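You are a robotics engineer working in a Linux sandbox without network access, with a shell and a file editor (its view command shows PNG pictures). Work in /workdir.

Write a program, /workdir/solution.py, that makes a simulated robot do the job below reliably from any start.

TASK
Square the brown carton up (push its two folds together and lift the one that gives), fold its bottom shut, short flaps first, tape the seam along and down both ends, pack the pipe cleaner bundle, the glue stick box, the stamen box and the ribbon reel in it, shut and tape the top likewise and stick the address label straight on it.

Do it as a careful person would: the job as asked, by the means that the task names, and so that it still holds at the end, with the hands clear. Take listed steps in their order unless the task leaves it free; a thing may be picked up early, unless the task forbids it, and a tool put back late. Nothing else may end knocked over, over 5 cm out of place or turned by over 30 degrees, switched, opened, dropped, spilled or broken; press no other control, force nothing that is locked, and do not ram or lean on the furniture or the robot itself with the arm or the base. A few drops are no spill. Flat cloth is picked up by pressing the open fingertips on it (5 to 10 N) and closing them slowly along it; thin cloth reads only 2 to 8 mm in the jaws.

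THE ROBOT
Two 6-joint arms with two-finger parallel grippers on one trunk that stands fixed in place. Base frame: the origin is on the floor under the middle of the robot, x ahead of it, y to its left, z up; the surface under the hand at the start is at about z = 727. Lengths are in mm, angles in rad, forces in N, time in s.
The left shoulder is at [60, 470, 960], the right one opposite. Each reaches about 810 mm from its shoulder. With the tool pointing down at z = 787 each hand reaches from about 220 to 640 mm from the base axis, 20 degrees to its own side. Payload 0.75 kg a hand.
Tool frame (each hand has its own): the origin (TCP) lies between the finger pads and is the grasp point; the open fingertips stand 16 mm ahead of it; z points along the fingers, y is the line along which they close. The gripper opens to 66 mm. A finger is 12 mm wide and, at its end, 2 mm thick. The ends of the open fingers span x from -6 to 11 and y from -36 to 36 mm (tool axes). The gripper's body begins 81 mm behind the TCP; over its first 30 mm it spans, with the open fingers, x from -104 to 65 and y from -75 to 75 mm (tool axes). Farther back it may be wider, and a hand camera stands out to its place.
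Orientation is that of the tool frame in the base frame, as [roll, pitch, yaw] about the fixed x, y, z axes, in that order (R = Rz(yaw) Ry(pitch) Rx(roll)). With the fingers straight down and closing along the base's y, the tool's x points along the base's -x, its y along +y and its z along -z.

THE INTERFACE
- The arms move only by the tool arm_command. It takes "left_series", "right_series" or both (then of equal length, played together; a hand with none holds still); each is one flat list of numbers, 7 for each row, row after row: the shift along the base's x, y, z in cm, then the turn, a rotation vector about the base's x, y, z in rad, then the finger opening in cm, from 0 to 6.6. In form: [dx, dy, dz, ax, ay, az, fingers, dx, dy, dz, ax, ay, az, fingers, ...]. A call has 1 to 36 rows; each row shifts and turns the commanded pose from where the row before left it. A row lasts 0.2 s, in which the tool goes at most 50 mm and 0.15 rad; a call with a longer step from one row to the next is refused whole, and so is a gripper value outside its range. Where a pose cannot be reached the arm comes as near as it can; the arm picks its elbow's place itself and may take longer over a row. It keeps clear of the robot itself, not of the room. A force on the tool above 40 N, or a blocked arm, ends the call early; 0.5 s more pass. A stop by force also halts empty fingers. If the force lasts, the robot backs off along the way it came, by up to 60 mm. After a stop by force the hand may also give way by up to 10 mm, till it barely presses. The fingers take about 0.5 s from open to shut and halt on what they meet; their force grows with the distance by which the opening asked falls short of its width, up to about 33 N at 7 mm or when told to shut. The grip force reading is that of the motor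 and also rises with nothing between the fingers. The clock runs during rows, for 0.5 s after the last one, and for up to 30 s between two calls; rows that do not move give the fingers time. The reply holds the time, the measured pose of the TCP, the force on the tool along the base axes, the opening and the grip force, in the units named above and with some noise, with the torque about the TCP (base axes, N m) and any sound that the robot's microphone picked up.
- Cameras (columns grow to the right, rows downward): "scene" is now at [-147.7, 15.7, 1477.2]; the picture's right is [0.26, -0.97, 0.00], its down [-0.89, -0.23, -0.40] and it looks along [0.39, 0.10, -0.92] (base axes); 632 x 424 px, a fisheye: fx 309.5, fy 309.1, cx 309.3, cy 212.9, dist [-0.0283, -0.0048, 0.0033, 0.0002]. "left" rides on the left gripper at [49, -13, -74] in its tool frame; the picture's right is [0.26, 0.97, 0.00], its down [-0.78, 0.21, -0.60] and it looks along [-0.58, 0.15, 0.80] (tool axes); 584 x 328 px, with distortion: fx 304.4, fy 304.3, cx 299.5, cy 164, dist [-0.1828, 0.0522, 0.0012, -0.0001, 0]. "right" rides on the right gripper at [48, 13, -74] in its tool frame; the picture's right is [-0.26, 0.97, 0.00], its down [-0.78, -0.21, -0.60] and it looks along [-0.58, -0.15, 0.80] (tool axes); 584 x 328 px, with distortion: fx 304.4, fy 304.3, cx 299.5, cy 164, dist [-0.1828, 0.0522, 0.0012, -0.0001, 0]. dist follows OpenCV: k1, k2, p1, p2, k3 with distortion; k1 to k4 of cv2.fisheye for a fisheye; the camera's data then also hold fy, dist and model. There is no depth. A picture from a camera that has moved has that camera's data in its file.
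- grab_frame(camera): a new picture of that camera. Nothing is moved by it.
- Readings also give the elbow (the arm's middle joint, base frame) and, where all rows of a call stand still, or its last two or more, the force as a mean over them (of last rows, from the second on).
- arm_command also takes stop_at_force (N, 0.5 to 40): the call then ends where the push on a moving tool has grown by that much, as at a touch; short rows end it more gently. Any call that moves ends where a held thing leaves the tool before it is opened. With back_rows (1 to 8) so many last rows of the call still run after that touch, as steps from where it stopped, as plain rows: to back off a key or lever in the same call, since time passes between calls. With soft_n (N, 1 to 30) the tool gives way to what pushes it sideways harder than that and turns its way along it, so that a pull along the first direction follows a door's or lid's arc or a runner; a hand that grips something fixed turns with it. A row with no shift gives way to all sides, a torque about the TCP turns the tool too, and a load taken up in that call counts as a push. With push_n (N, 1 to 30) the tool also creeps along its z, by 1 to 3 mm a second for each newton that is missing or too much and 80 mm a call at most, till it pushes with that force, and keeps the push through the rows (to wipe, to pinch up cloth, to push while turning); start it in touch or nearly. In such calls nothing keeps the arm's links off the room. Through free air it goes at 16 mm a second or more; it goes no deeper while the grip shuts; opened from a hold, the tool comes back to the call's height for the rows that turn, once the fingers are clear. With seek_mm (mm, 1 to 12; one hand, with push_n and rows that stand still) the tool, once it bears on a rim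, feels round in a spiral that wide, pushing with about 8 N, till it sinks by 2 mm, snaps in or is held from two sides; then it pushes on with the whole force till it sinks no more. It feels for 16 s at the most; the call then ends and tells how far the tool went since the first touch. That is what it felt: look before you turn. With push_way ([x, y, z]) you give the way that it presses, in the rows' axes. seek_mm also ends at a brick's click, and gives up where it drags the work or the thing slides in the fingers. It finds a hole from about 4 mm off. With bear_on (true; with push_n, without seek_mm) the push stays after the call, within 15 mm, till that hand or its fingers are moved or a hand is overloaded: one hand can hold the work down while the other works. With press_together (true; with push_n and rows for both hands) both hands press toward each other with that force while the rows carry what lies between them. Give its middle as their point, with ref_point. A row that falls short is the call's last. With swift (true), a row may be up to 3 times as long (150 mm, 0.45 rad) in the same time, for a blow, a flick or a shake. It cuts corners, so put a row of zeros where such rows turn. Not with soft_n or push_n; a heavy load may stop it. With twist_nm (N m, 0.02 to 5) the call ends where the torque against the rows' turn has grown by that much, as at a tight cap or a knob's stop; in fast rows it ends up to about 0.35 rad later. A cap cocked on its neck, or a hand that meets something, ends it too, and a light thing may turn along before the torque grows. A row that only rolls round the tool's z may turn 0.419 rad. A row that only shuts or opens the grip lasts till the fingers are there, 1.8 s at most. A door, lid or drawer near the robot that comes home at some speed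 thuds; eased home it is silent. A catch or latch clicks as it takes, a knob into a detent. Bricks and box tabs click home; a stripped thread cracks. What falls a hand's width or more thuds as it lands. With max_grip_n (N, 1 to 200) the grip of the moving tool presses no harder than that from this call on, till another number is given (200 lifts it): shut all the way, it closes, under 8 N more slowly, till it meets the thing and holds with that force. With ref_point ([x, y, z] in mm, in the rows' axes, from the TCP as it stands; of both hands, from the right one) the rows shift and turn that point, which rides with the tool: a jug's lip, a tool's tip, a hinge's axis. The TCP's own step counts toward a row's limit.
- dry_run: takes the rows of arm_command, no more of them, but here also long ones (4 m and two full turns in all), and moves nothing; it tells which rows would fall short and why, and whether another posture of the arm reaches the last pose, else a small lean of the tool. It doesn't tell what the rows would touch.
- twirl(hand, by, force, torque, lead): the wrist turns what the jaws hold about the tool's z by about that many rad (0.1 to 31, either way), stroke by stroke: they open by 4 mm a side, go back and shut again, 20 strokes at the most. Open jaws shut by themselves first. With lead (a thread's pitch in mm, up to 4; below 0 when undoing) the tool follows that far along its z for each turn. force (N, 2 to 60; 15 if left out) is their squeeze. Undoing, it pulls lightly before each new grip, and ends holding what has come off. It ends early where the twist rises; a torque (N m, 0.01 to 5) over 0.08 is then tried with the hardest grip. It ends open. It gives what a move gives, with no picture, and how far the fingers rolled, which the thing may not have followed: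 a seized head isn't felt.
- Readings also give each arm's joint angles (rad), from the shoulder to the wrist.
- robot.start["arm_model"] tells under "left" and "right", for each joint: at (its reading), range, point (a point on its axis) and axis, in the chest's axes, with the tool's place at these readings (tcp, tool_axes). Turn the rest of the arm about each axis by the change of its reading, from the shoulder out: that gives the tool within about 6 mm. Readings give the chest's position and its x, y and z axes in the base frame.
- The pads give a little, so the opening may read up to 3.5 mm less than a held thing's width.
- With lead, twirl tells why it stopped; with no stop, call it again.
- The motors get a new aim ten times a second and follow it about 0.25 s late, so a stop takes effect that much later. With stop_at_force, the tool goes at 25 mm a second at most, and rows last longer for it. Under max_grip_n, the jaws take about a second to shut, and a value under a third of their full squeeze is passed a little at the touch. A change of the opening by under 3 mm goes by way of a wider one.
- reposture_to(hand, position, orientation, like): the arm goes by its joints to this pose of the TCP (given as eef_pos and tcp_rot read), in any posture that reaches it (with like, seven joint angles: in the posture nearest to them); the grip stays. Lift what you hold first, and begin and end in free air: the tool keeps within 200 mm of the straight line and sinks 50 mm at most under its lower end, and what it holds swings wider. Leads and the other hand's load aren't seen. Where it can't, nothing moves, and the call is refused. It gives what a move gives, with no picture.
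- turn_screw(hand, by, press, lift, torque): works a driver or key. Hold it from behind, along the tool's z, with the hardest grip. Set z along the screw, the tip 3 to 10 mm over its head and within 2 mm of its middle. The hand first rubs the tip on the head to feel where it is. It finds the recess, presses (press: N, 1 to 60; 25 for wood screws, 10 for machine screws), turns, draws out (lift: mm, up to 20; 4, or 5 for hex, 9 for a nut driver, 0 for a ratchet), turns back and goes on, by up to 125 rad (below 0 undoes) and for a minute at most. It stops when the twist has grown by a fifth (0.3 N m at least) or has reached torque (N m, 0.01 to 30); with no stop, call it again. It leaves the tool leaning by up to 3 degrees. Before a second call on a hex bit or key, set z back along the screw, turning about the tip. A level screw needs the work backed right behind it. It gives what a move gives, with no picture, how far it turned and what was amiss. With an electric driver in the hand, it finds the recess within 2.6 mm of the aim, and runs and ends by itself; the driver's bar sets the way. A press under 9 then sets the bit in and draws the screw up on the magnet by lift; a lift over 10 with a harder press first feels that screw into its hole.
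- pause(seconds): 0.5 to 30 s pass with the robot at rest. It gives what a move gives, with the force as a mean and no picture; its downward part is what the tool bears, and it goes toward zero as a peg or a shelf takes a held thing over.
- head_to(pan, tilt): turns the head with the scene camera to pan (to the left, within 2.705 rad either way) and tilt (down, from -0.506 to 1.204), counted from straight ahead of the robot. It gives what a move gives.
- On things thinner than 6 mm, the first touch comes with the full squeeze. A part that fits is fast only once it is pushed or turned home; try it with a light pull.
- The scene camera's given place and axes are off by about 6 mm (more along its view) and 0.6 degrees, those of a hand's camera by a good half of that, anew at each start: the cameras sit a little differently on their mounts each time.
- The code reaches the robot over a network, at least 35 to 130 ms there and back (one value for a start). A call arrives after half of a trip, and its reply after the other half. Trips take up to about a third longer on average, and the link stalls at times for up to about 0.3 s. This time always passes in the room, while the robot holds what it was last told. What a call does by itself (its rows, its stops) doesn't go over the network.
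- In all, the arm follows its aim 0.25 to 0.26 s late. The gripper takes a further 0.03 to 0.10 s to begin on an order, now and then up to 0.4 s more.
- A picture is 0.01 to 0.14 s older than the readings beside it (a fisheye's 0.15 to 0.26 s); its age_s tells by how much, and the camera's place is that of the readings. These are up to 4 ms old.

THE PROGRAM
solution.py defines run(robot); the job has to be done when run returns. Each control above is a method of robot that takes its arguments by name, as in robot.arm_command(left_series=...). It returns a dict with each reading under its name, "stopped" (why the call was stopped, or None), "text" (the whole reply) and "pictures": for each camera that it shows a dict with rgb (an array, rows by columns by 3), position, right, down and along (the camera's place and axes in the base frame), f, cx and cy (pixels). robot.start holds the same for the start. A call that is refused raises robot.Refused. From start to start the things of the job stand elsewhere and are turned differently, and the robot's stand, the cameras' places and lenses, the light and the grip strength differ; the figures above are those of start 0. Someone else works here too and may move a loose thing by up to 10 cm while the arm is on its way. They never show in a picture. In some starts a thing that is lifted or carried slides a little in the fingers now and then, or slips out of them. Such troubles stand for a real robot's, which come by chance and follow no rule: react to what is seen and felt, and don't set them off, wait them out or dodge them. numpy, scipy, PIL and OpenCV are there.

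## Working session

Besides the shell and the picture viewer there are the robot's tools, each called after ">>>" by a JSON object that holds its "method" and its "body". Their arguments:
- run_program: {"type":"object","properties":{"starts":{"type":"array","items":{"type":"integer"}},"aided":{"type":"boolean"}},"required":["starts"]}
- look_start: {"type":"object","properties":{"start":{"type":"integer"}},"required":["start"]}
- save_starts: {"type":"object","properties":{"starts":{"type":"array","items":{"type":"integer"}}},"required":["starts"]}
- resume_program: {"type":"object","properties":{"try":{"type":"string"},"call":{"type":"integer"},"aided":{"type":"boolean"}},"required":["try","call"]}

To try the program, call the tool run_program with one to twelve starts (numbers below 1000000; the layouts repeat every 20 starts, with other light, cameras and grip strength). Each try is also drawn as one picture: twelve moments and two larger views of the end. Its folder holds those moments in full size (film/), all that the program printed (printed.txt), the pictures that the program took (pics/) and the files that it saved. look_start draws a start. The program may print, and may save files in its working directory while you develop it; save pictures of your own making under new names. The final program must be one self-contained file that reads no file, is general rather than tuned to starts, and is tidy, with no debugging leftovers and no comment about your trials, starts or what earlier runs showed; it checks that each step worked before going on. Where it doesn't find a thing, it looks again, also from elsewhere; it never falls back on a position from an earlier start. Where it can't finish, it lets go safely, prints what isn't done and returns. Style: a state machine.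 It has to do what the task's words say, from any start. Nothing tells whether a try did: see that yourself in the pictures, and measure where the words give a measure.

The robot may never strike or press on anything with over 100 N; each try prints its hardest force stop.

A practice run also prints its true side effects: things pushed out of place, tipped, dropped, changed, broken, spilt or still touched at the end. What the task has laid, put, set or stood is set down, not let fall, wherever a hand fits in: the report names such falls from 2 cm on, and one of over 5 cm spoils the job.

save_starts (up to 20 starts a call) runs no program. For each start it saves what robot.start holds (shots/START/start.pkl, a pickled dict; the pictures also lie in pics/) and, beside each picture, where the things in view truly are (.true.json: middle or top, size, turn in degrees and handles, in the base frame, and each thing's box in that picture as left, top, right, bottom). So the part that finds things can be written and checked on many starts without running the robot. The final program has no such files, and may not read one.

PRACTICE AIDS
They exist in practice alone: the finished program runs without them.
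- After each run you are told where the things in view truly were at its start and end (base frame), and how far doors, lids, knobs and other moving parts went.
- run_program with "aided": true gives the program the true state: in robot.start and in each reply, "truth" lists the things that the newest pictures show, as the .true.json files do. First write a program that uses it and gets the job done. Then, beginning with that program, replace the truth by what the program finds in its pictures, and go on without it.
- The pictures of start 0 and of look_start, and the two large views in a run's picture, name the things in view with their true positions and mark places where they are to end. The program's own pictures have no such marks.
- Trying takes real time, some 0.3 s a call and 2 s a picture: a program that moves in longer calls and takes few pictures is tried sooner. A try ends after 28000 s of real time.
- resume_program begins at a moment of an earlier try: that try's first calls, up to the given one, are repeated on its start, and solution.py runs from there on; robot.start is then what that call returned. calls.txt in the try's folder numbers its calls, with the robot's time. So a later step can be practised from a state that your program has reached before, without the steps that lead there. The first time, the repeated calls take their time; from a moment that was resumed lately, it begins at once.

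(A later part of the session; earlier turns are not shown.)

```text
truly, at the end (base frame, mm): brown carton middle [415.0, -150.0, 779.0], turned -46.0 degrees; address label middle [383.0, -173.0, 832.0], turned -136.0 degrees; brown carton back top flap middle [333.0, -231.0, 830.0], turned to 89.9 degrees (shut 90.0, open 0.0); blue tape gun middle [452.0, -544.0, 754.0], turned 11.0 degrees; brown carton back wall middle [306.0, -258.0, 779.0], turned to 90.4 degrees (shut 90.0, open 0.0); hamper tray middle [416.0, 390.0, 740.0], turned -90.0 degrees; brown carton right wall middle [435.0, -280.0, 779.0], turned to 89.6 degrees (shut 90.0, open 0.0); brown carton left top flap middle [313.0, -154.0, 826.0], turned to 89.9 degrees (shut 90.0, open 0.0); brown carton front top flap middle [388.0, -176.0, 830.0], turned to 90.2 degrees (shut 90.0, open 0.0)
truly, parts that move: brown carton left bottom flap turns from 90 (shut) to 0 (open) degrees: 0 at the start, 0 to 129.7 on the way, 89.7 at the end; brown carton front bottom flap turns from 90 (shut) to 0 (open) degrees: 0 at the start, 0 to 90.3 on the way, 89.9 at the end; brown carton back bottom flap turns from 90 (shut) to 0 (open) degrees: 0 at the start, -0.9 to 90.3 on the way, 89.9 at the end; brown carton left wall turns from 90 (shut) to 0 (open) degrees: 2 at the start, 2 to 135 on the way, 89.6 at the end; brown carton back wall turns from 90 (shut) to 0 (open) degrees: 178 at the start, 45 to 178 on the way, 90.4 at the end; brown carton left top flap turns from 90 (shut) to 0 (open) degrees: 0 at the start, 0 to 129.5 on the way, 89.9 at the end; brown carton front top flap turns from 90 (shut) to 0 (open) degrees: 0 at the start, -94.8 to 90.2 on the way, 90.2 at the end; brown carton back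 top flap turns from 90 (shut) to 0 (open) degrees: 0 at the start, -96 to 90.3 on the way, 89.9 at the end

start 64: the program ran to its end; ended at 1196 s after 569 calls; force stops 0; side effects: none; picture: runs/068_start64/film.png
truly, at the start (base frame, mm): brown carton middle [430.0, -104.0, 729.0], turned -73.0 degrees; pipe cleaner bundle middle [432.0, 141.0, 737.0], turned 11.0 degrees; brown carton inside top [387.0, -117.0, 805.0], turned -73.0 degrees; glue stick box middle [475.0, 232.0, 734.0], turned 160.0 degrees; stamen box middle [318.0, 282.0, 739.0], turned 150.0 degrees; ribbon reel middle [311.0, 202.0, 737.0], turned 91.0 degrees; address label middle [590.0, 221.0, 800.0], turned -87.0 degrees; brown carton left bottom flap middle [339.0, -100.0, 735.0], turned to 0.0 degrees (shut 90.0, open 0.0); brown carton front bottom flap middle [345.0, -130.0, 729.0], turned to 0.0 degrees (shut 90.0, open 0.0); brown carton left wall middle [421.0, -75.0, 735.0], turned to 2.0 degrees (shut 90.0, open 0.0); brown carton left top flap middle [502.0, -50.0, 735.0], turned to 0.0 degrees (shut 90.0, open 0.0); brown carton front top flap middle [514.0, -77.0, 729.0], turned to 0.0 degrees (shut 90.0, open 0.0); brown carton back bottom flap middle [389.0, -273.0, 738.0], turned to 0.0 degrees (shut 90.0, open 0.0); brown carton back wall middle [474.0, -247.0, 738.0], turned to 178.0 degrees (shut 90.0, open 0.0); brown carton back top flap middle [559.0, -221.0, 738.0], turned to 0.0 degrees (shut 90.0, open 0.0); label feeder middle [628.0, 223.0, 762.0], turned -87.0 degrees
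truly, at the end (base frame, mm): brown carton middle [416.0, -104.0, 779.0], turned -46.0 degrees; address label middle [383.0, -125.0, 832.0], turned -135.0 degrees; hamper tray middle [416.0, 490.0, 740.0], turned -90.0 degrees; blue tape gun middle [439.0, -461.0, 754.0], turned 11.0 degrees; brown carton back top flap middle [334.0, -185.0, 830.0], turned to 90.0 degrees (shut 90.0, open 0.0); brown carton back wall middle [306.0, -212.0, 779.0], turned to 90.2 degrees (shut 90.0, open 0.0)
truly, parts that move: brown carton left bottom flap turns from 90 (shut) to 0 (open) degrees: 0 at the start, 0 to 129.9 on the way, 89.7 at the end; brown carton front bottom flap turns from 90 (shut) to 0 (open) degrees: 0 at the start, 0 to 90.3 on the way, 89.9 at the end; brown carton left wall turns from 90 (shut) to 0 (open) degrees: 2 at the start, 2 to 135 on the way, 89.8 at the end; brown carton left top flap turns from 90 (shut) to 0 (open) degrees: 0 at the start, 0 to 129.5 on the way, 89.9 at the end; brown carton front top flap turns from 90 (shut) to 0 (open) degrees: 0 at the start, -97.5 to 90.3 on the way, 90.2 at the end; brown carton back bottom flap turns from 90 (shut) to 0 (open) degrees: 0 at the start, -1 to 90.3 on the way, 90 at the end; brown carton back wall turns from 90 (shut) to 0 (open) degrees: 178 at the start, 45 to 178 on the way, 90.2 at the end; brown carton back top flap turns from 90 (shut) to 0 (open) degrees: 0 at the start, -97.1 to 90.3 on the way, 90 at the end

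start 68: the program ran to its end; ended at 1164 s after 546 calls; force stops 0; side effects: none; picture: runs/068_start68/film.png
truly, at the start (base frame, mm): brown carton middle [428.0, -108.0, 729.0], turned -66.0 degrees; pipe cleaner bundle middle [423.0, 69.0, 737.0], turned -170.0 degrees; brown carton inside top [387.0, -127.0, 805.0], turned -66.0 degrees; glue stick box middle [407.0, 142.0, 734.0], turned -10.0 degrees; stamen box middle [332.0, 241.0, 739.0], turned 152.0 degrees; ribbon reel middle [498.0, 227.0, 737.0], turned -73.0 degrees; address label middle [583.0, 148.0, 800.0], turned -75.0 degrees; brown carton left bottom flap middle [338.0, -116.0, 735.0], turned to 0.0 degrees (shut 90.0, open 0.0); brown carton front bottom flap middle [347.0, -145.0, 729.0], turned to 0.0 degrees (shut 90.0, open 0.0); brown carton left wall middle [415.0, -81.0, 735.0], turned to 2.0 degrees (shut 90.0, open 0.0); brown carton back bottom flap middle [409.0, -281.0, 738.0], turned to 0.0 degrees (shut 90.0, open 0.0); brown carton back wall middle [490.0, -245.0, 738.0], turned to 178.0 degrees (shut 90.0, open 0.0); brown carton left top flap middle [493.0, -46.0, 735.0], turned to 0.0 degrees (shut 90.0, open 0.0); brown carton front top flap middle [509.0, -72.0, 729.0], turned to 0.0 degrees (shut 90.0, open 0.0); brown carton back top flap middle [571.0, -208.0, 738.0], turned to 0.0 degrees (shut 90.0, open 0.0); label feeder middle [620.0, 158.0, 762.0], turned -75.0 degrees
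truly, at the end (base frame, mm): brown carton middle [417.0, -96.0, 779.0], turned -45.0 degrees; address label middle [383.0, -118.0, 832.0], turned -135.0 degrees; hamper tray middle [416.0, 440.0, 740.0], turned -90.0 degrees; blue tape gun middle [467.0, -511.0, 754.0], turned 8.0 degrees; brown carton back top flap middle [336.0, -179.0, 830.0], turned to 90.0 degrees (shut 90.0, open 0.0); brown carton back wall middle [309.0, -206.0, 779.0], turned to 90.2 degrees (shut 90.0, open 0.0)
truly, parts that move: brown carton left bottom flap turns from 90 (shut) to 0 (open) degrees: 0 at the start, 0 to 129.7 on the way, 89.7 at the end; brown carton front bottom flap turns from 90 (shut) to 0 (open) degrees: 0 at the start, 0 to 90.3 on the way, 89.9 at the end; brown carton left wall turns from 90 (shut) to 0 (open) degrees: 2 at the start, 2 to 135 on the way, 89.8 at the end; brown carton back bottom flap turns from 90 (shut) to 0 (open) degrees: 0 at the start, -1 to 90.3 on the way, 89.9 at the end; brown carton back wall turns from 90 (shut) to 0 (open) degrees: 178 at the start, 45 to 178 on the way, 90.2 at the end; brown carton left top flap turns from 90 (shut) to 0 (open) degrees: 0 at the start, 0 to 129.8 on the way, 90 at the end; brown carton front top flap turns from 90 (shut) to 0 (open) degrees: 0 at the start, -95.8 to 90.3 on the way, 90.3 at the end; brown carton back top flap turns from 90 (shut) to 0 (open) degrees: 0 at the start, -95.2 to 90.3 on the way, 90 at the end

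start 69: the program ran to its end; ended at 646 s after 269 calls; force stops 3, the hardest at 43 N; side effects: post gun is still touched; picture: runs/068_start69/film.png
truly, at the start (base frame, mm): pipe cleaner bundle middle [343.0, -56.0, 739.0], turned -169.0 degrees; brown carton inside top [288.0, -205.0, 805.0], turned -90.0 degrees; glue stick box middle [298.0, 42.0, 734.0], turned -136.0 degrees; stamen box middle [233.0, 132.0, 739.0], turned -86.0 degrees; ribbon reel middle [333.0, 132.0, 737.0], turned -90.0 degrees; address label middle [456.0, 45.0, 800.0], turned -90.0 degrees; brown carton back top flap middle [422.0, -355.0, 738.0], turned to 0.0 degrees (shut 90.0, open 0.0); brown carton back wall middle [333.0, -355.0, 738.0], turned to 178.0 degrees (shut 90.0, open 0.0); brown carton front top flap middle [422.0, -205.0, 729.0], turned to 0.0 degrees (shut 90.0, open 0.0); label feeder middle [494.0, 45.0, 762.0], turned -90.0 degrees; brown carton left top flap middle [418.0, -175.0, 735.0], turned to 0.0 degrees (shut 90.0, open 0.0); brown carton back bottom flap middle [244.0, -355.0, 738.0], turned to 0.0 degrees (shut 90.0, open 0.0); brown carton left wall middle [333.0, -175.0, 735.0], turned to 2.0 degrees (shut 90.0, open 0.0); carton leaflet middle [727.0, -300.0, 858.0], turned -90.0 degrees; blue tape gun middle [362.0, -611.0, 754.0], turned 10.0 degrees; brown carton left bottom flap middle [248.0, -175.0, 735.0], turned to 0.0 degrees (shut 90.0, open 0.0)
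truly, at the end (base frame, mm): brown carton middle [276.0, -205.0, 853.0], turned -85.0 degrees; pipe cleaner bundle middle [529.0, 158.0, 737.0], turned 179.0 degrees; brown carton inside top [353.0, -198.0, 898.0], turned -85.0 degrees; glue stick box middle [298.0, 42.0, 734.0], turned -136.0 degrees; stamen box middle [233.0, 132.0, 739.0], turned -86.0 degrees; ribbon reel middle [333.0, 132.0, 737.0], turned -90.0 degrees; address label middle [456.0, 45.0, 800.0], turned -90.0 degrees; brown carton left wall middle [344.0, -95.0, 853.0], turned to 87.6 degrees (shut 90.0, open 0.0); brown carton right wall middle [363.0, -308.0, 853.0], turned to 87.6 degrees (shut 90.0, open 0.0); brown carton left bottom flap middle [346.0, -133.0, 900.0], turned to 89.9 degrees (shut 90.0, open 0.0); brown carton right bottom flap middle [361.0, -270.0, 900.0], turned to 89.9 degrees (shut 90.0, open 0.0); brown carton left top flap middle [344.0, -95.0, 769.0], turned to 0.0 degrees (shut 90.0, open 0.0); brown carton right top flap middle [363.0, -308.0, 769.0], turned to -0.0 degrees (shut 90.0, open 0.0); blue tape gun middle [363.0, -564.0, 774.0], turned 23.0 degrees; brown carton front bottom flap middle [314.0, -202.0, 904.0], turned to 90.2 degrees (shut 90.0, open 0.0); brown carton back bottom flap middle [392.0, -201.0, 904.0], turned to 90.2 degrees (shut 90.0, open 0.0)
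truly, parts that move: brown carton back top flap turns from 90 (shut) to 0 (open) degrees: 0 at the start, -0.5 to 3.9 on the way, 1.6 at the end; brown carton back wall turns from 90 (shut) to 0 (open) degrees: 178 at the start, 45 to 178 on the way, 92.4 at the end; brown carton front top flap turns from 90 (shut) to 0 (open) degrees: 0 at the start, -0.5 to 2.1 on the way, -0.5 at the end; brown carton left top flap turns from 90 (shut) to 0 (open) degrees: 0 at the start, 0 to 0 on the way, 0 at the end; brown carton back bottom flap turns from 90 (shut) to 0 (open) degrees: 0 at the start, -2.6 to 90.3 on the way, 90.2 at the end; brown carton left wall turns from 90 (shut) to 0 (open) degrees: 2 at the start, 2 to 135 on the way, 87.6 at the end; brown carton left bottom flap turns from 90 (shut) to 0 (open) degrees: 0 at the start, 0 to 130 on the way, 89.9 at the end; brown carton front bottom flap turns from 90 (shut) to 0 (open) degrees: 0 at the start, 0 to 90.3 on the way, 90.2 at the end

start 73: the program ran to its end; ended at 1114 s after 528 calls; force stops 0; side effects: none; picture: runs/068_start73/film.png
truly, at the start (base frame, mm): brown carton middle [505.0, -205.0, 729.0], turned -95.0 degrees; pipe cleaner bundle middle [369.0, -24.0, 737.0], turned 1.0 degrees; brown carton inside top [460.0, -201.0, 805.0], turned -95.0 degrees; glue stick box middle [402.0, 52.0, 734.0], turned -3.0 degrees; stamen box middle [321.0, 143.0, 739.0], turned -81.0 degrees; ribbon reel middle [500.0, 61.0, 737.0], turned -168.0 degrees; address label middle [610.0, 63.0, 800.0], turned -116.0 degrees; brown carton left bottom flap middle [423.0, -168.0, 735.0], turned to 0.0 degrees (shut 90.0, open 0.0); brown carton front bottom flap middle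 [416.0, -197.0, 729.0], turned to 0.0 degrees (shut 90.0, open 0.0); brown carton back bottom flap middle [404.0, -347.0, 738.0], turned to 0.0 degrees (shut 90.0, open 0.0); brown carton left wall middle [507.0, -175.0, 735.0], turned to 2.0 degrees (shut 90.0, open 0.0); brown carton back wall middle [492.0, -354.0, 738.0], turned to 178.0 degrees (shut 90.0, open 0.0); hamper tray middle [416.0, 340.0, 740.0], turned -90.0 degrees; brown carton left top flap middle [592.0, -182.0, 735.0], turned to 0.0 degrees (shut 90.0, open 0.0); brown carton front top flap middle [593.0, -212.0, 729.0], turned to 0.0 degrees (shut 90.0, open 0.0); brown carton back top flap middle [581.0, -362.0, 738.0], turned to 0.0 degrees (shut 90.0, open 0.0)
truly, at the end (base frame, mm): brown carton middle [412.0, -146.0, 779.0], turned -45.0 degrees; address label middle [378.0, -167.0, 832.0], turned -137.0 degrees; brown carton back top flap middle [330.0, -228.0, 830.0], turned to 90.0 degrees (shut 90.0, open 0.0); brown carton back wall middle [303.0, -254.0, 779.0], turned to 90.3 degrees (shut 90.0, open 0.0); blue tape gun middle [476.0, -608.0, 754.0], turned 7.0 degrees; hamper tray middle [416.0, 340.0, 740.0], turned -90.0 degrees; brown carton left top flap middle [309.0, -151.0, 826.0], turned to 90.0 degrees (shut 90.0, open 0.0); brown carton front top flap middle [384.0, -173.0, 830.0], turned to 90.3 degrees (shut 90.0, open 0.0)
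truly, parts that move: brown carton left bottom flap turns from 90 (shut) to 0 (open) degrees: 0 at the start, 0 to 129.7 on the way, 89.7 at the end; brown carton front bottom flap turns from 90 (shut) to 0 (open) degrees: 0 at the start, -0.1 to 90.3 on the way, 89.9 at the end; brown carton back bottom flap turns from 90 (shut) to 0 (open) degrees: 0 at the start, -1 to 90.3 on the way, 89.9 at the end; brown carton left wall turns from 90 (shut) to 0 (open) degrees: 2 at the start, 2 to 135 on the way, 89.7 at the end; brown carton back wall turns from 90 (shut) to 0 (open) degrees: 178 at the start, 45 to 178 on the way, 90.3 at the end; brown carton left top flap turns from 90 (shut) to 0 (open) degrees: 0 at the start, 0 to 129.4 on the way, 90 at the end; brown carton front top flap turns from 90 (shut) to 0 (open) degrees: 0 at the start, -96.2 to 90.3 on the way, 90.3 at the end; brown carton back top flap turns from 90 (shut) to 0 (open) degrees: 0 at the start, -96.7 to 90.3 on the way, 90 at the end

start 74: the program ran to its end; ended at 1053 s after 478 calls; force stops 0; side effects: none; picture: runs/068_start74/film.png
truly, at the start (base frame, mm): brown carton middle [350.0, -259.0, 729.0], turned -100.0 degrees; pipe cleaner bundle middle [394.0, -78.0, 739.0], turned -151.0 degrees; brown carton inside top [306.0, -251.0, 805.0], turned -100.0 degrees; glue stick box middle [341.0, 17.0, 734.0], turned -175.0 degrees; stamen box middle [272.0, 90.0, 739.0], turned 11.0 degrees; ribbon reel middle [442.0, 15.0, 737.0], turned -94.0 degrees; address label middle [554.0, 23.0, 800.0], turned -114.0 degrees; brown carton left top flap middle [438.0, -244.0, 735.0], turned to 0.0 degrees (shut 90.0, open 0.0); brown carton left wall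 middle [355.0, -229.0, 735.0], turned to 2.0 degrees (shut 90.0, open 0.0); brown carton front top flap middle [437.0, -274.0, 729.0], turned to 0.0 degrees (shut 90.0, open 0.0); brown carton left bottom flap middle [271.0, -214.0, 735.0], turned to 0.0 degrees (shut 90.0, open 0.0); brown carton front bottom flap middle [262.0, -243.0, 729.0], turned to 0.0 degrees (shut 90.0, open 0.0); brown carton back top flap middle [411.0, -422.0, 738.0], turned to 0.0 degrees (shut 90.0, open 0.0); brown carton back wall middle [323.0, -406.0, 738.0], turned to 178.0 degrees (shut 90.0, open 0.0); brown carton back bottom flap middle [236.0, -391.0, 738.0], turned to 0.0 degrees (shut 90.0, open 0.0); label feeder middle [589.0, 8.0, 762.0], turned -114.0 degrees
truly, at the end (base frame, mm): brown carton middle [413.0, -154.0, 779.0], turned -45.0 degrees; address label middle [380.0, -175.0, 832.0], turned -136.0 degrees; brown carton back top flap middle [331.0, -236.0, 830.0], turned to 90.0 degrees (shut 90.0, open 0.0); brown carton back wall middle [304.0, -263.0, 779.0], turned to 90.2 degrees (shut 90.0, open 0.0); brown carton right top flap middle [407.0, -257.0, 826.0], turned to 90.0 degrees (shut 90.0, open 0.0); blue tape gun middle [458.0, -653.0, 754.0], turned 12.0 degrees; hamper tray middle [366.0, 290.0, 740.0], turned -90.0 degrees; brown carton right wall middle [434.0, -284.0, 779.0], turned to 89.8 degrees (shut 90.0, open 0.0); brown carton left top flap middle [310.0, -160.0, 826.0], turned to 90.0 degrees (shut 90.0, open 0.0); brown carton front top flap middle [386.0, -181.0, 830.0], turned to 90.3 degrees (shut 90.0, open 0.0)
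truly, parts that move: brown carton left top flap turns from 90 (shut) to 0 (open) degrees: 0 at the start, 0 to 129.4 on the way, 90 at the end; brown carton left wall turns from 90 (shut) to 0 (open) degrees: 2 at the start, 2 to 135 on the way, 89.8 at the end; brown carton front top flap turns from 90 (shut) to 0 (open) degrees: 0 at the start, -94.6 to 90.3 on the way, 90.3 at the end; brown carton left bottom flap turns from 90 (shut) to 0 (open) degrees: 0 at the start, 0 to 129.6 on the way, 89.7 at the end; brown carton front bottom flap turns from 90 (shut) to 0 (open) degrees: 0 at the start, 0 to 90.3 on the way, 89.9 at the end; brown carton back top flap turns from 90 (shut) to 0 (open) degrees: 0 at the start, -96.1 to 90.3 on the way, 90 at the end; brown carton back wall turns from 90 (shut) to 0 (open) degrees: 178 at the start, 45 to 178 on the way, 90.2 at the end; brown carton back bottom flap turns from 90 (shut) to 0 (open) degrees: 0 at the start, -0.8 to 90.3 on the way, 89.9 at the end

start 75: the program ran to its end; ended at 1087 s after 505 calls; force stops 0; side effects: none; picture: runs/068_start75/film.png
truly, at the start (base frame, mm): brown carton middle [367.0, -201.0, 729.0], turned -79.0 degrees; pipe cleaner bundle middle [287.0, 31.0, 737.0], turned -5.0 degrees; brown carton inside top [324.0, -209.0, 805.0], turned -79.0 degrees; glue stick box middle [394.0, 100.0, 734.0], turned 8.0 degrees; stamen box middle [279.0, 183.0, 739.0], turned -82.0 degrees; ribbon reel middle [289.0, 109.0, 737.0], turned -78.0 degrees; address label middle [530.0, 61.0, 800.0], turned -89.0 degrees; brown carton back wall middle [395.0, -349.0, 738.0], turned to 178.0 degrees (shut 90.0, open 0.0); brown carton left wall middle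 [362.0, -172.0, 735.0], turned to 2.0 degrees (shut 90.0, open 0.0); brown carton back top flap middle [482.0, -332.0, 738.0], turned to 0.0 degrees (shut 90.0, open 0.0); brown carton back bottom flap middle [308.0, -365.0, 738.0], turned to 0.0 degrees (shut 90.0, open 0.0); brown carton front top flap middle [455.0, -185.0, 729.0], turned to 0.0 degrees (shut 90.0, open 0.0); brown carton left top flap middle [445.0, -156.0, 735.0], turned to 0.0 degrees (shut 90.0, open 0.0); brown carton front bottom flap middle [280.0, -218.0, 729.0], turned to 0.0 degrees (shut 90.0, open 0.0); brown carton left bottom flap middle [278.0, -187.0, 735.0], turned to 0.0 degrees (shut 90.0, open 0.0); blue tape gun middle [424.0, -564.0, 754.0], turned 8.0 degrees
truly, at the end (base frame, mm): brown carton middle [419.0, -147.0, 779.0], turned -46.0 degrees; address label middle [385.0, -171.0, 832.0], turned -137.0 degrees; hamper tray middle [366.0, 390.0, 740.0], turned -90.0 degrees; blue tape gun middle [431.0, -562.0, 754.0], turned 8.0 degrees; brown carton back top flap middle [336.0, -228.0, 830.0], turned to 90.0 degrees (shut 90.0, open 0.0); brown carton back wall middle [308.0, -254.0, 779.0], turned to 90.4 degrees (shut 90.0, open 0.0); brown carton right wall middle [437.0, -278.0, 779.0], turned to 89.5 degrees (shut 90.0, open 0.0)
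truly, parts that move: brown carton back wall turns from 90 (shut) to 0 (open) degrees: 178 at the start, 45 to 178 on the way, 90.4 at the end; brown carton left wall turns from 90 (shut) to 0 (open) degrees: 2 at the start, 2 to 135 on the way, 89.5 at the end; brown carton back top flap turns from 90 (shut) to 0 (open) degrees: 0 at the start, -100.8 to 90.3 on the way, 90 at the end; brown carton back bottom flap turns from 90 (shut) to 0 (open) degrees: 0 at the start, -0.8 to 90.3 on the way, 90 at the end; brown carton front top flap turns from 90 (shut) to 0 (open) degrees: 0 at the start, -97.5 to 90.3 on the way, 90.3 at the end; brown carton left top flap turns from 90 (shut) to 0 (open) degrees: 0 at the start, 0 to 129.5 on the way, 90 at the end; brown carton front bottom flap turns from 90 (shut) to 0 (open) degrees: 0 at the start, -0.3 to 90.3 on the way, 89.9 at the end; brown carton left bottom flap turns from 90 (shut) to 0 (open) degrees: 0 at the start, 0 to 129.8 on the way, 89.7 at the end

start 77: the program ran to its end; ended at 1109 s after 504 calls; force stops 0; side effects: none; picture: runs/068_start77/film.png
truly, at the start (base frame, mm): brown carton middle [433.0, -255.0, 729.0], turned -90.0 degrees; pipe cleaner bundle middle [428.0, -82.0, 737.0], turned -10.0 degrees; brown carton inside top [388.0, -255.0, 805.0], turned -90.0 degrees; glue stick box middle [363.0, 5.0, 734.0], turned -2.0 degrees; stamen box middle [349.0, 73.0, 739.0], turned -169.0 degrees; ribbon reel middle [466.0, 69.0, 737.0], turned -58.0 degrees; address label middle [556.0, -5.0, 800.0], turned -90.0 degrees; brown carton left wall middle [433.0, -225.0, 735.0], turned to 2.0 degrees (shut 90.0, open 0.0); brown carton left bottom flap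 middle [348.0, -225.0, 735.0], turned to 0.0 degrees (shut 90.0, open 0.0); brown carton front bottom flap middle [344.0, -255.0, 729.0], turned to 0.0 degrees (shut 90.0, open 0.0); brown carton back wall middle [433.0, -405.0, 738.0], turned to 178.0 degrees (shut 90.0, open 0.0); brown carton back bottom flap middle [344.0, -405.0, 738.0], turned to 0.0 degrees (shut 90.0, open 0.0); brown carton left top flap middle [518.0, -225.0, 735.0], turned to 0.0 degrees (shut 90.0, open 0.0); brown carton front top flap middle [522.0, -255.0, 729.0], turned to 0.0 degrees (shut 90.0, open 0.0); brown carton back top flap middle [522.0, -405.0, 738.0], turned to 0.0 degrees (shut 90.0, open 0.0); label feeder middle [594.0, -5.0, 762.0], turned -90.0 degrees
truly, at the end (base frame, mm): brown carton middle [416.0, -148.0, 779.0], turned -46.0 degrees; address label middle [385.0, -170.0, 832.0], turned -135.0 degrees; brown carton back top flap middle [334.0, -230.0, 830.0], turned to 90.0 degrees (shut 90.0, open 0.0); brown carton back wall middle [307.0, -257.0, 779.0], turned to 90.3 degrees (shut 90.0, open 0.0); brown carton right top flap middle [409.0, -252.0, 826.0], turned to 90.0 degrees (shut 90.0, open 0.0); blue tape gun middle [469.0, -661.0, 754.0], turned 9.0 degrees; brown carton right wall middle [436.0, -279.0, 779.0], turned to 89.7 degrees (shut 90.0, open 0.0); hamper tray middle [416.0, 290.0, 740.0], turned -90.0 degrees; brown carton left top flap middle [313.0, -153.0, 826.0], turned to 90.0 degrees (shut 90.0, open 0.0); brown carton front top flap middle [389.0, -175.0, 830.0], turned to 90.3 degrees (shut 90.0, open 0.0)
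truly, parts that move: brown carton left wall turns from 90 (shut) to 0 (open) degrees: 2 at the start, 2 to 135 on the way, 89.7 at the end; brown carton left bottom flap turns from 90 (shut) to 0 (open) degrees: 0 at the start, 0 to 129.9 on the way, 89.7 at the end; brown carton front bottom flap turns from 90 (shut) to 0 (open) degrees: 0 at the start, -0.2 to 90.3 on the way, 89.9 at the end; brown carton back wall turns from 90 (shut) to 0 (open) degrees: 178 at the start, 45 to 178 on the way, 90.3 at the end; brown carton back bottom flap turns from 90 (shut) to 0 (open) degrees: 0 at the start, -2.4 to 90.3 on the way, 89.9 at the end; brown carton left top flap turns from 90 (shut) to 0 (open) degrees: 0 at the start, 0 to 129.9 on the way, 90 at the end; brown carton front top flap turns from 90 (shut) to 0 (open) degrees: 0 at the start, -96 to 90.3 on the way, 90.3 at the end; brown carton back top flap turns from 90 (shut) to 0 (open) degrees: 0 at the start, -98.6 to 90.3 on the way, 90 at the end

start 78: the program ran to its end; ended at 1193 s after 558 calls; force stops 0; side effects: none; picture: runs/068_start78/film.png
truly, at the start (base frame, mm): brown carton middle [388.0, -274.0, 729.0], turned -102.0 degrees; pipe cleaner bundle middle [363.0, -79.0, 739.0], turned 21.0 degrees; brown carton inside top [344.0, -265.0, 805.0], turned -102.0 degrees; glue stick box middle [383.0, 15.0, 734.0], turned 10.0 degrees; stamen box middle [243.0, -32.0, 739.0], turned -81.0 degrees; ribbon reel middle [396.0, 88.0, 737.0], turned -88.0 degrees; address label middle [501.0, -27.0, 800.0], turned -101.0 degrees; brown carton front bottom flap middle [301.0, -255.0, 729.0], turned to 0.0 degrees (shut 90.0, open 0.0); brown carton left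 bottom flap middle [311.0, -227.0, 735.0], turned to 0.0 degrees (shut 90.0, open 0.0); brown carton left wall middle [394.0, -244.0, 735.0], turned to 2.0 degrees (shut 90.0, open 0.0); brown carton back bottom flap middle [270.0, -402.0, 738.0], turned to 0.0 degrees (shut 90.0, open 0.0); brown carton back wall middle [357.0, -420.0, 738.0], turned to 178.0 degrees (shut 90.0, open 0.0); brown carton left top flap middle [477.0, -262.0, 735.0], turned to 0.0 degrees (shut 90.0, open 0.0); brown carton front top flap middle [475.0, -292.0, 729.0], turned to 0.0 degrees (shut 90.0, open 0.0); brown carton back top flap middle [444.0, -439.0, 738.0], turned to 0.0 degrees (shut 90.0, open 0.0); label feeder middle [539.0, -34.0, 762.0], turned -101.0 degrees
truly, at the end (base frame, mm): brown carton middle [417.0, -145.0, 779.0], turned -44.0 degrees; address label middle [382.0, -171.0, 832.0], turned -135.0 degrees; brown carton back top flap middle [337.0, -229.0, 830.0], turned to 89.9 degrees (shut 90.0, open 0.0); brown carton back wall middle [310.0, -256.0, 779.0], turned to 90.4 degrees (shut 90.0, open 0.0); blue tape gun middle [437.0, -657.0, 754.0], turned 5.0 degrees; brown carton right top flap middle [413.0, -249.0, 826.0], turned to 89.8 degrees (shut 90.0, open 0.0); hamper tray middle [366.0, 290.0, 740.0], turned -90.0 degrees; brown carton right wall middle [440.0, -275.0, 779.0], turned to 89.6 degrees (shut 90.0, open 0.0)
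truly, parts that move: brown carton front bottom flap turns from 90 (shut) to 0 (open) degrees: 0 at the start, -0.3 to 90.3 on the way, 89.9 at the end; brown carton left bottom flap turns from 90 (shut) to 0 (open) degrees: 0 at the start, 0 to 130.4 on the way, 89.7 at the end; brown carton left wall turns from 90 (shut) to 0 (open) degrees: 2 at the start, 2 to 135 on the way, 89.6 at the end; brown carton back bottom flap turns from 90 (shut) to 0 (open) degrees: 0 at the start, -2.6 to 90.3 on the way, 89.9 at the end; brown carton back wall turns from 90 (shut) to 0 (open) degrees: 178 at the start, 45 to 178 on the way, 90.4 at the end; brown carton left top flap turns from 90 (shut) to 0 (open) degrees: 0 at the start, 0 to 129.7 on the way, 89.8 at the end; brown carton front top flap turns from 90 (shut) to 0 (open) degrees: 0 at the start, -94.8 to 90.2 on the way, 90.2 at the end; brown carton back top flap turns from 90 (shut) to 0 (open) degrees: 0 at the start, -97 to 90.3 on the way, 89.9 at the end
```

```bash
cd /workdir/dev; ./fl 068 150 8
```

```text
-- 068_start50
#330 711s pack: the fingers missed the ribbon reel
#338 726s check_packed: the ribbon reel is not in the carton
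#521 1111s The job is done.
-- 068_start60
#500 1094s The job is done.
-- 068_start62
#432 1079s   TEXT [] stopped in row 32 (right hand): the held thing left the tool; the commanded pose is now the measured one
#432 1079s tape: stopped in row 32 (right hand): the held thing left the tool; the commanded pose is now the measured one
#441 1099s check_gun: the tape gun is out of reach
#450 1120s check_gun: the tape gun is out of reach
#459 1142s check_gun: the tape gun is out of reach
#466 1156s check_tape: the tape does not cover the seam
#475 1173s fetch_gun: the tape gun is out of reach
#484 1194s fetch_gun: the tape gun is out of reach
-- 068_start63
#491 1102s The job is done.
-- 068_start64
#310 670s pack: the glue stick box is no longer where it was
#318 682s check_packed: the glue stick box is not in the carton
#569 1196s The job is done.
-- 068_start68
#322 689s   TEXT [] stopped in row 8 (right hand): the held thing left the tool; the commanded pose is now the measured one
#322 689s pack: stopped in row 8 (right hand): the held thing left the tool; the commanded pose is now the measured one
#329 702s check_packed: the stamen box is not in the carton
#546 1164s The job is done.
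-- 068_start69
#184 411s   TEXT ['heard: thud'] stopped in row 19 (right hand): the held thing left the tool; the commanded pose is now the measured one
#184 411s return_gun: stopped in row 19 (right hand): the held thing left the tool; the commanded pose is now the measured one
#196 442s check_gun: the tape gun is no longer where it was
#215 534s check_gun: the tape gun is no longer where it was
#224 554s check_gun: the tape gun is no longer where it was
#248 603s turn_over: stopped in row 26 (right hand): the force on the tool passed its limit at 43 N (the readings are from after the stop); the comman
#256 622s turn_over: stopped in row 26 (right hand): the force on the tool passed its limit at 42 N (the readings are from after the stop); the comman
#264 640s turn_over: stopped in row 26 (right hand): the force on the tool passed its limit at 42 N (the readings are from after the stop); the comman
-- 068_start73
#69 137s square: the carton stayed flat
#528 1114s The job is done.
-- 068_start74
#478 1053s The job is done.
-- 068_start75
#250 560s pack: the glue stick box is no longer where it was
#505 1087s The job is done.
-- 068_start77
#504 1109s The job is done.
-- 068_start78
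#558 1192s The job is done.
```

```bash
cd /workdir; wc -l dev/src/*
```

```text
   303 dev/src/10_base.py
   234 dev/src/20_rig.py
   273 dev/src/30_things.py
   146 dev/src/35_carton.py
   189 dev/src/40_bench.py
   156 dev/src/45_items.py
   290 dev/src/50_fold.py
   338 dev/src/60_tape.py
   302 dev/src/80_job.py
  2231 total
```

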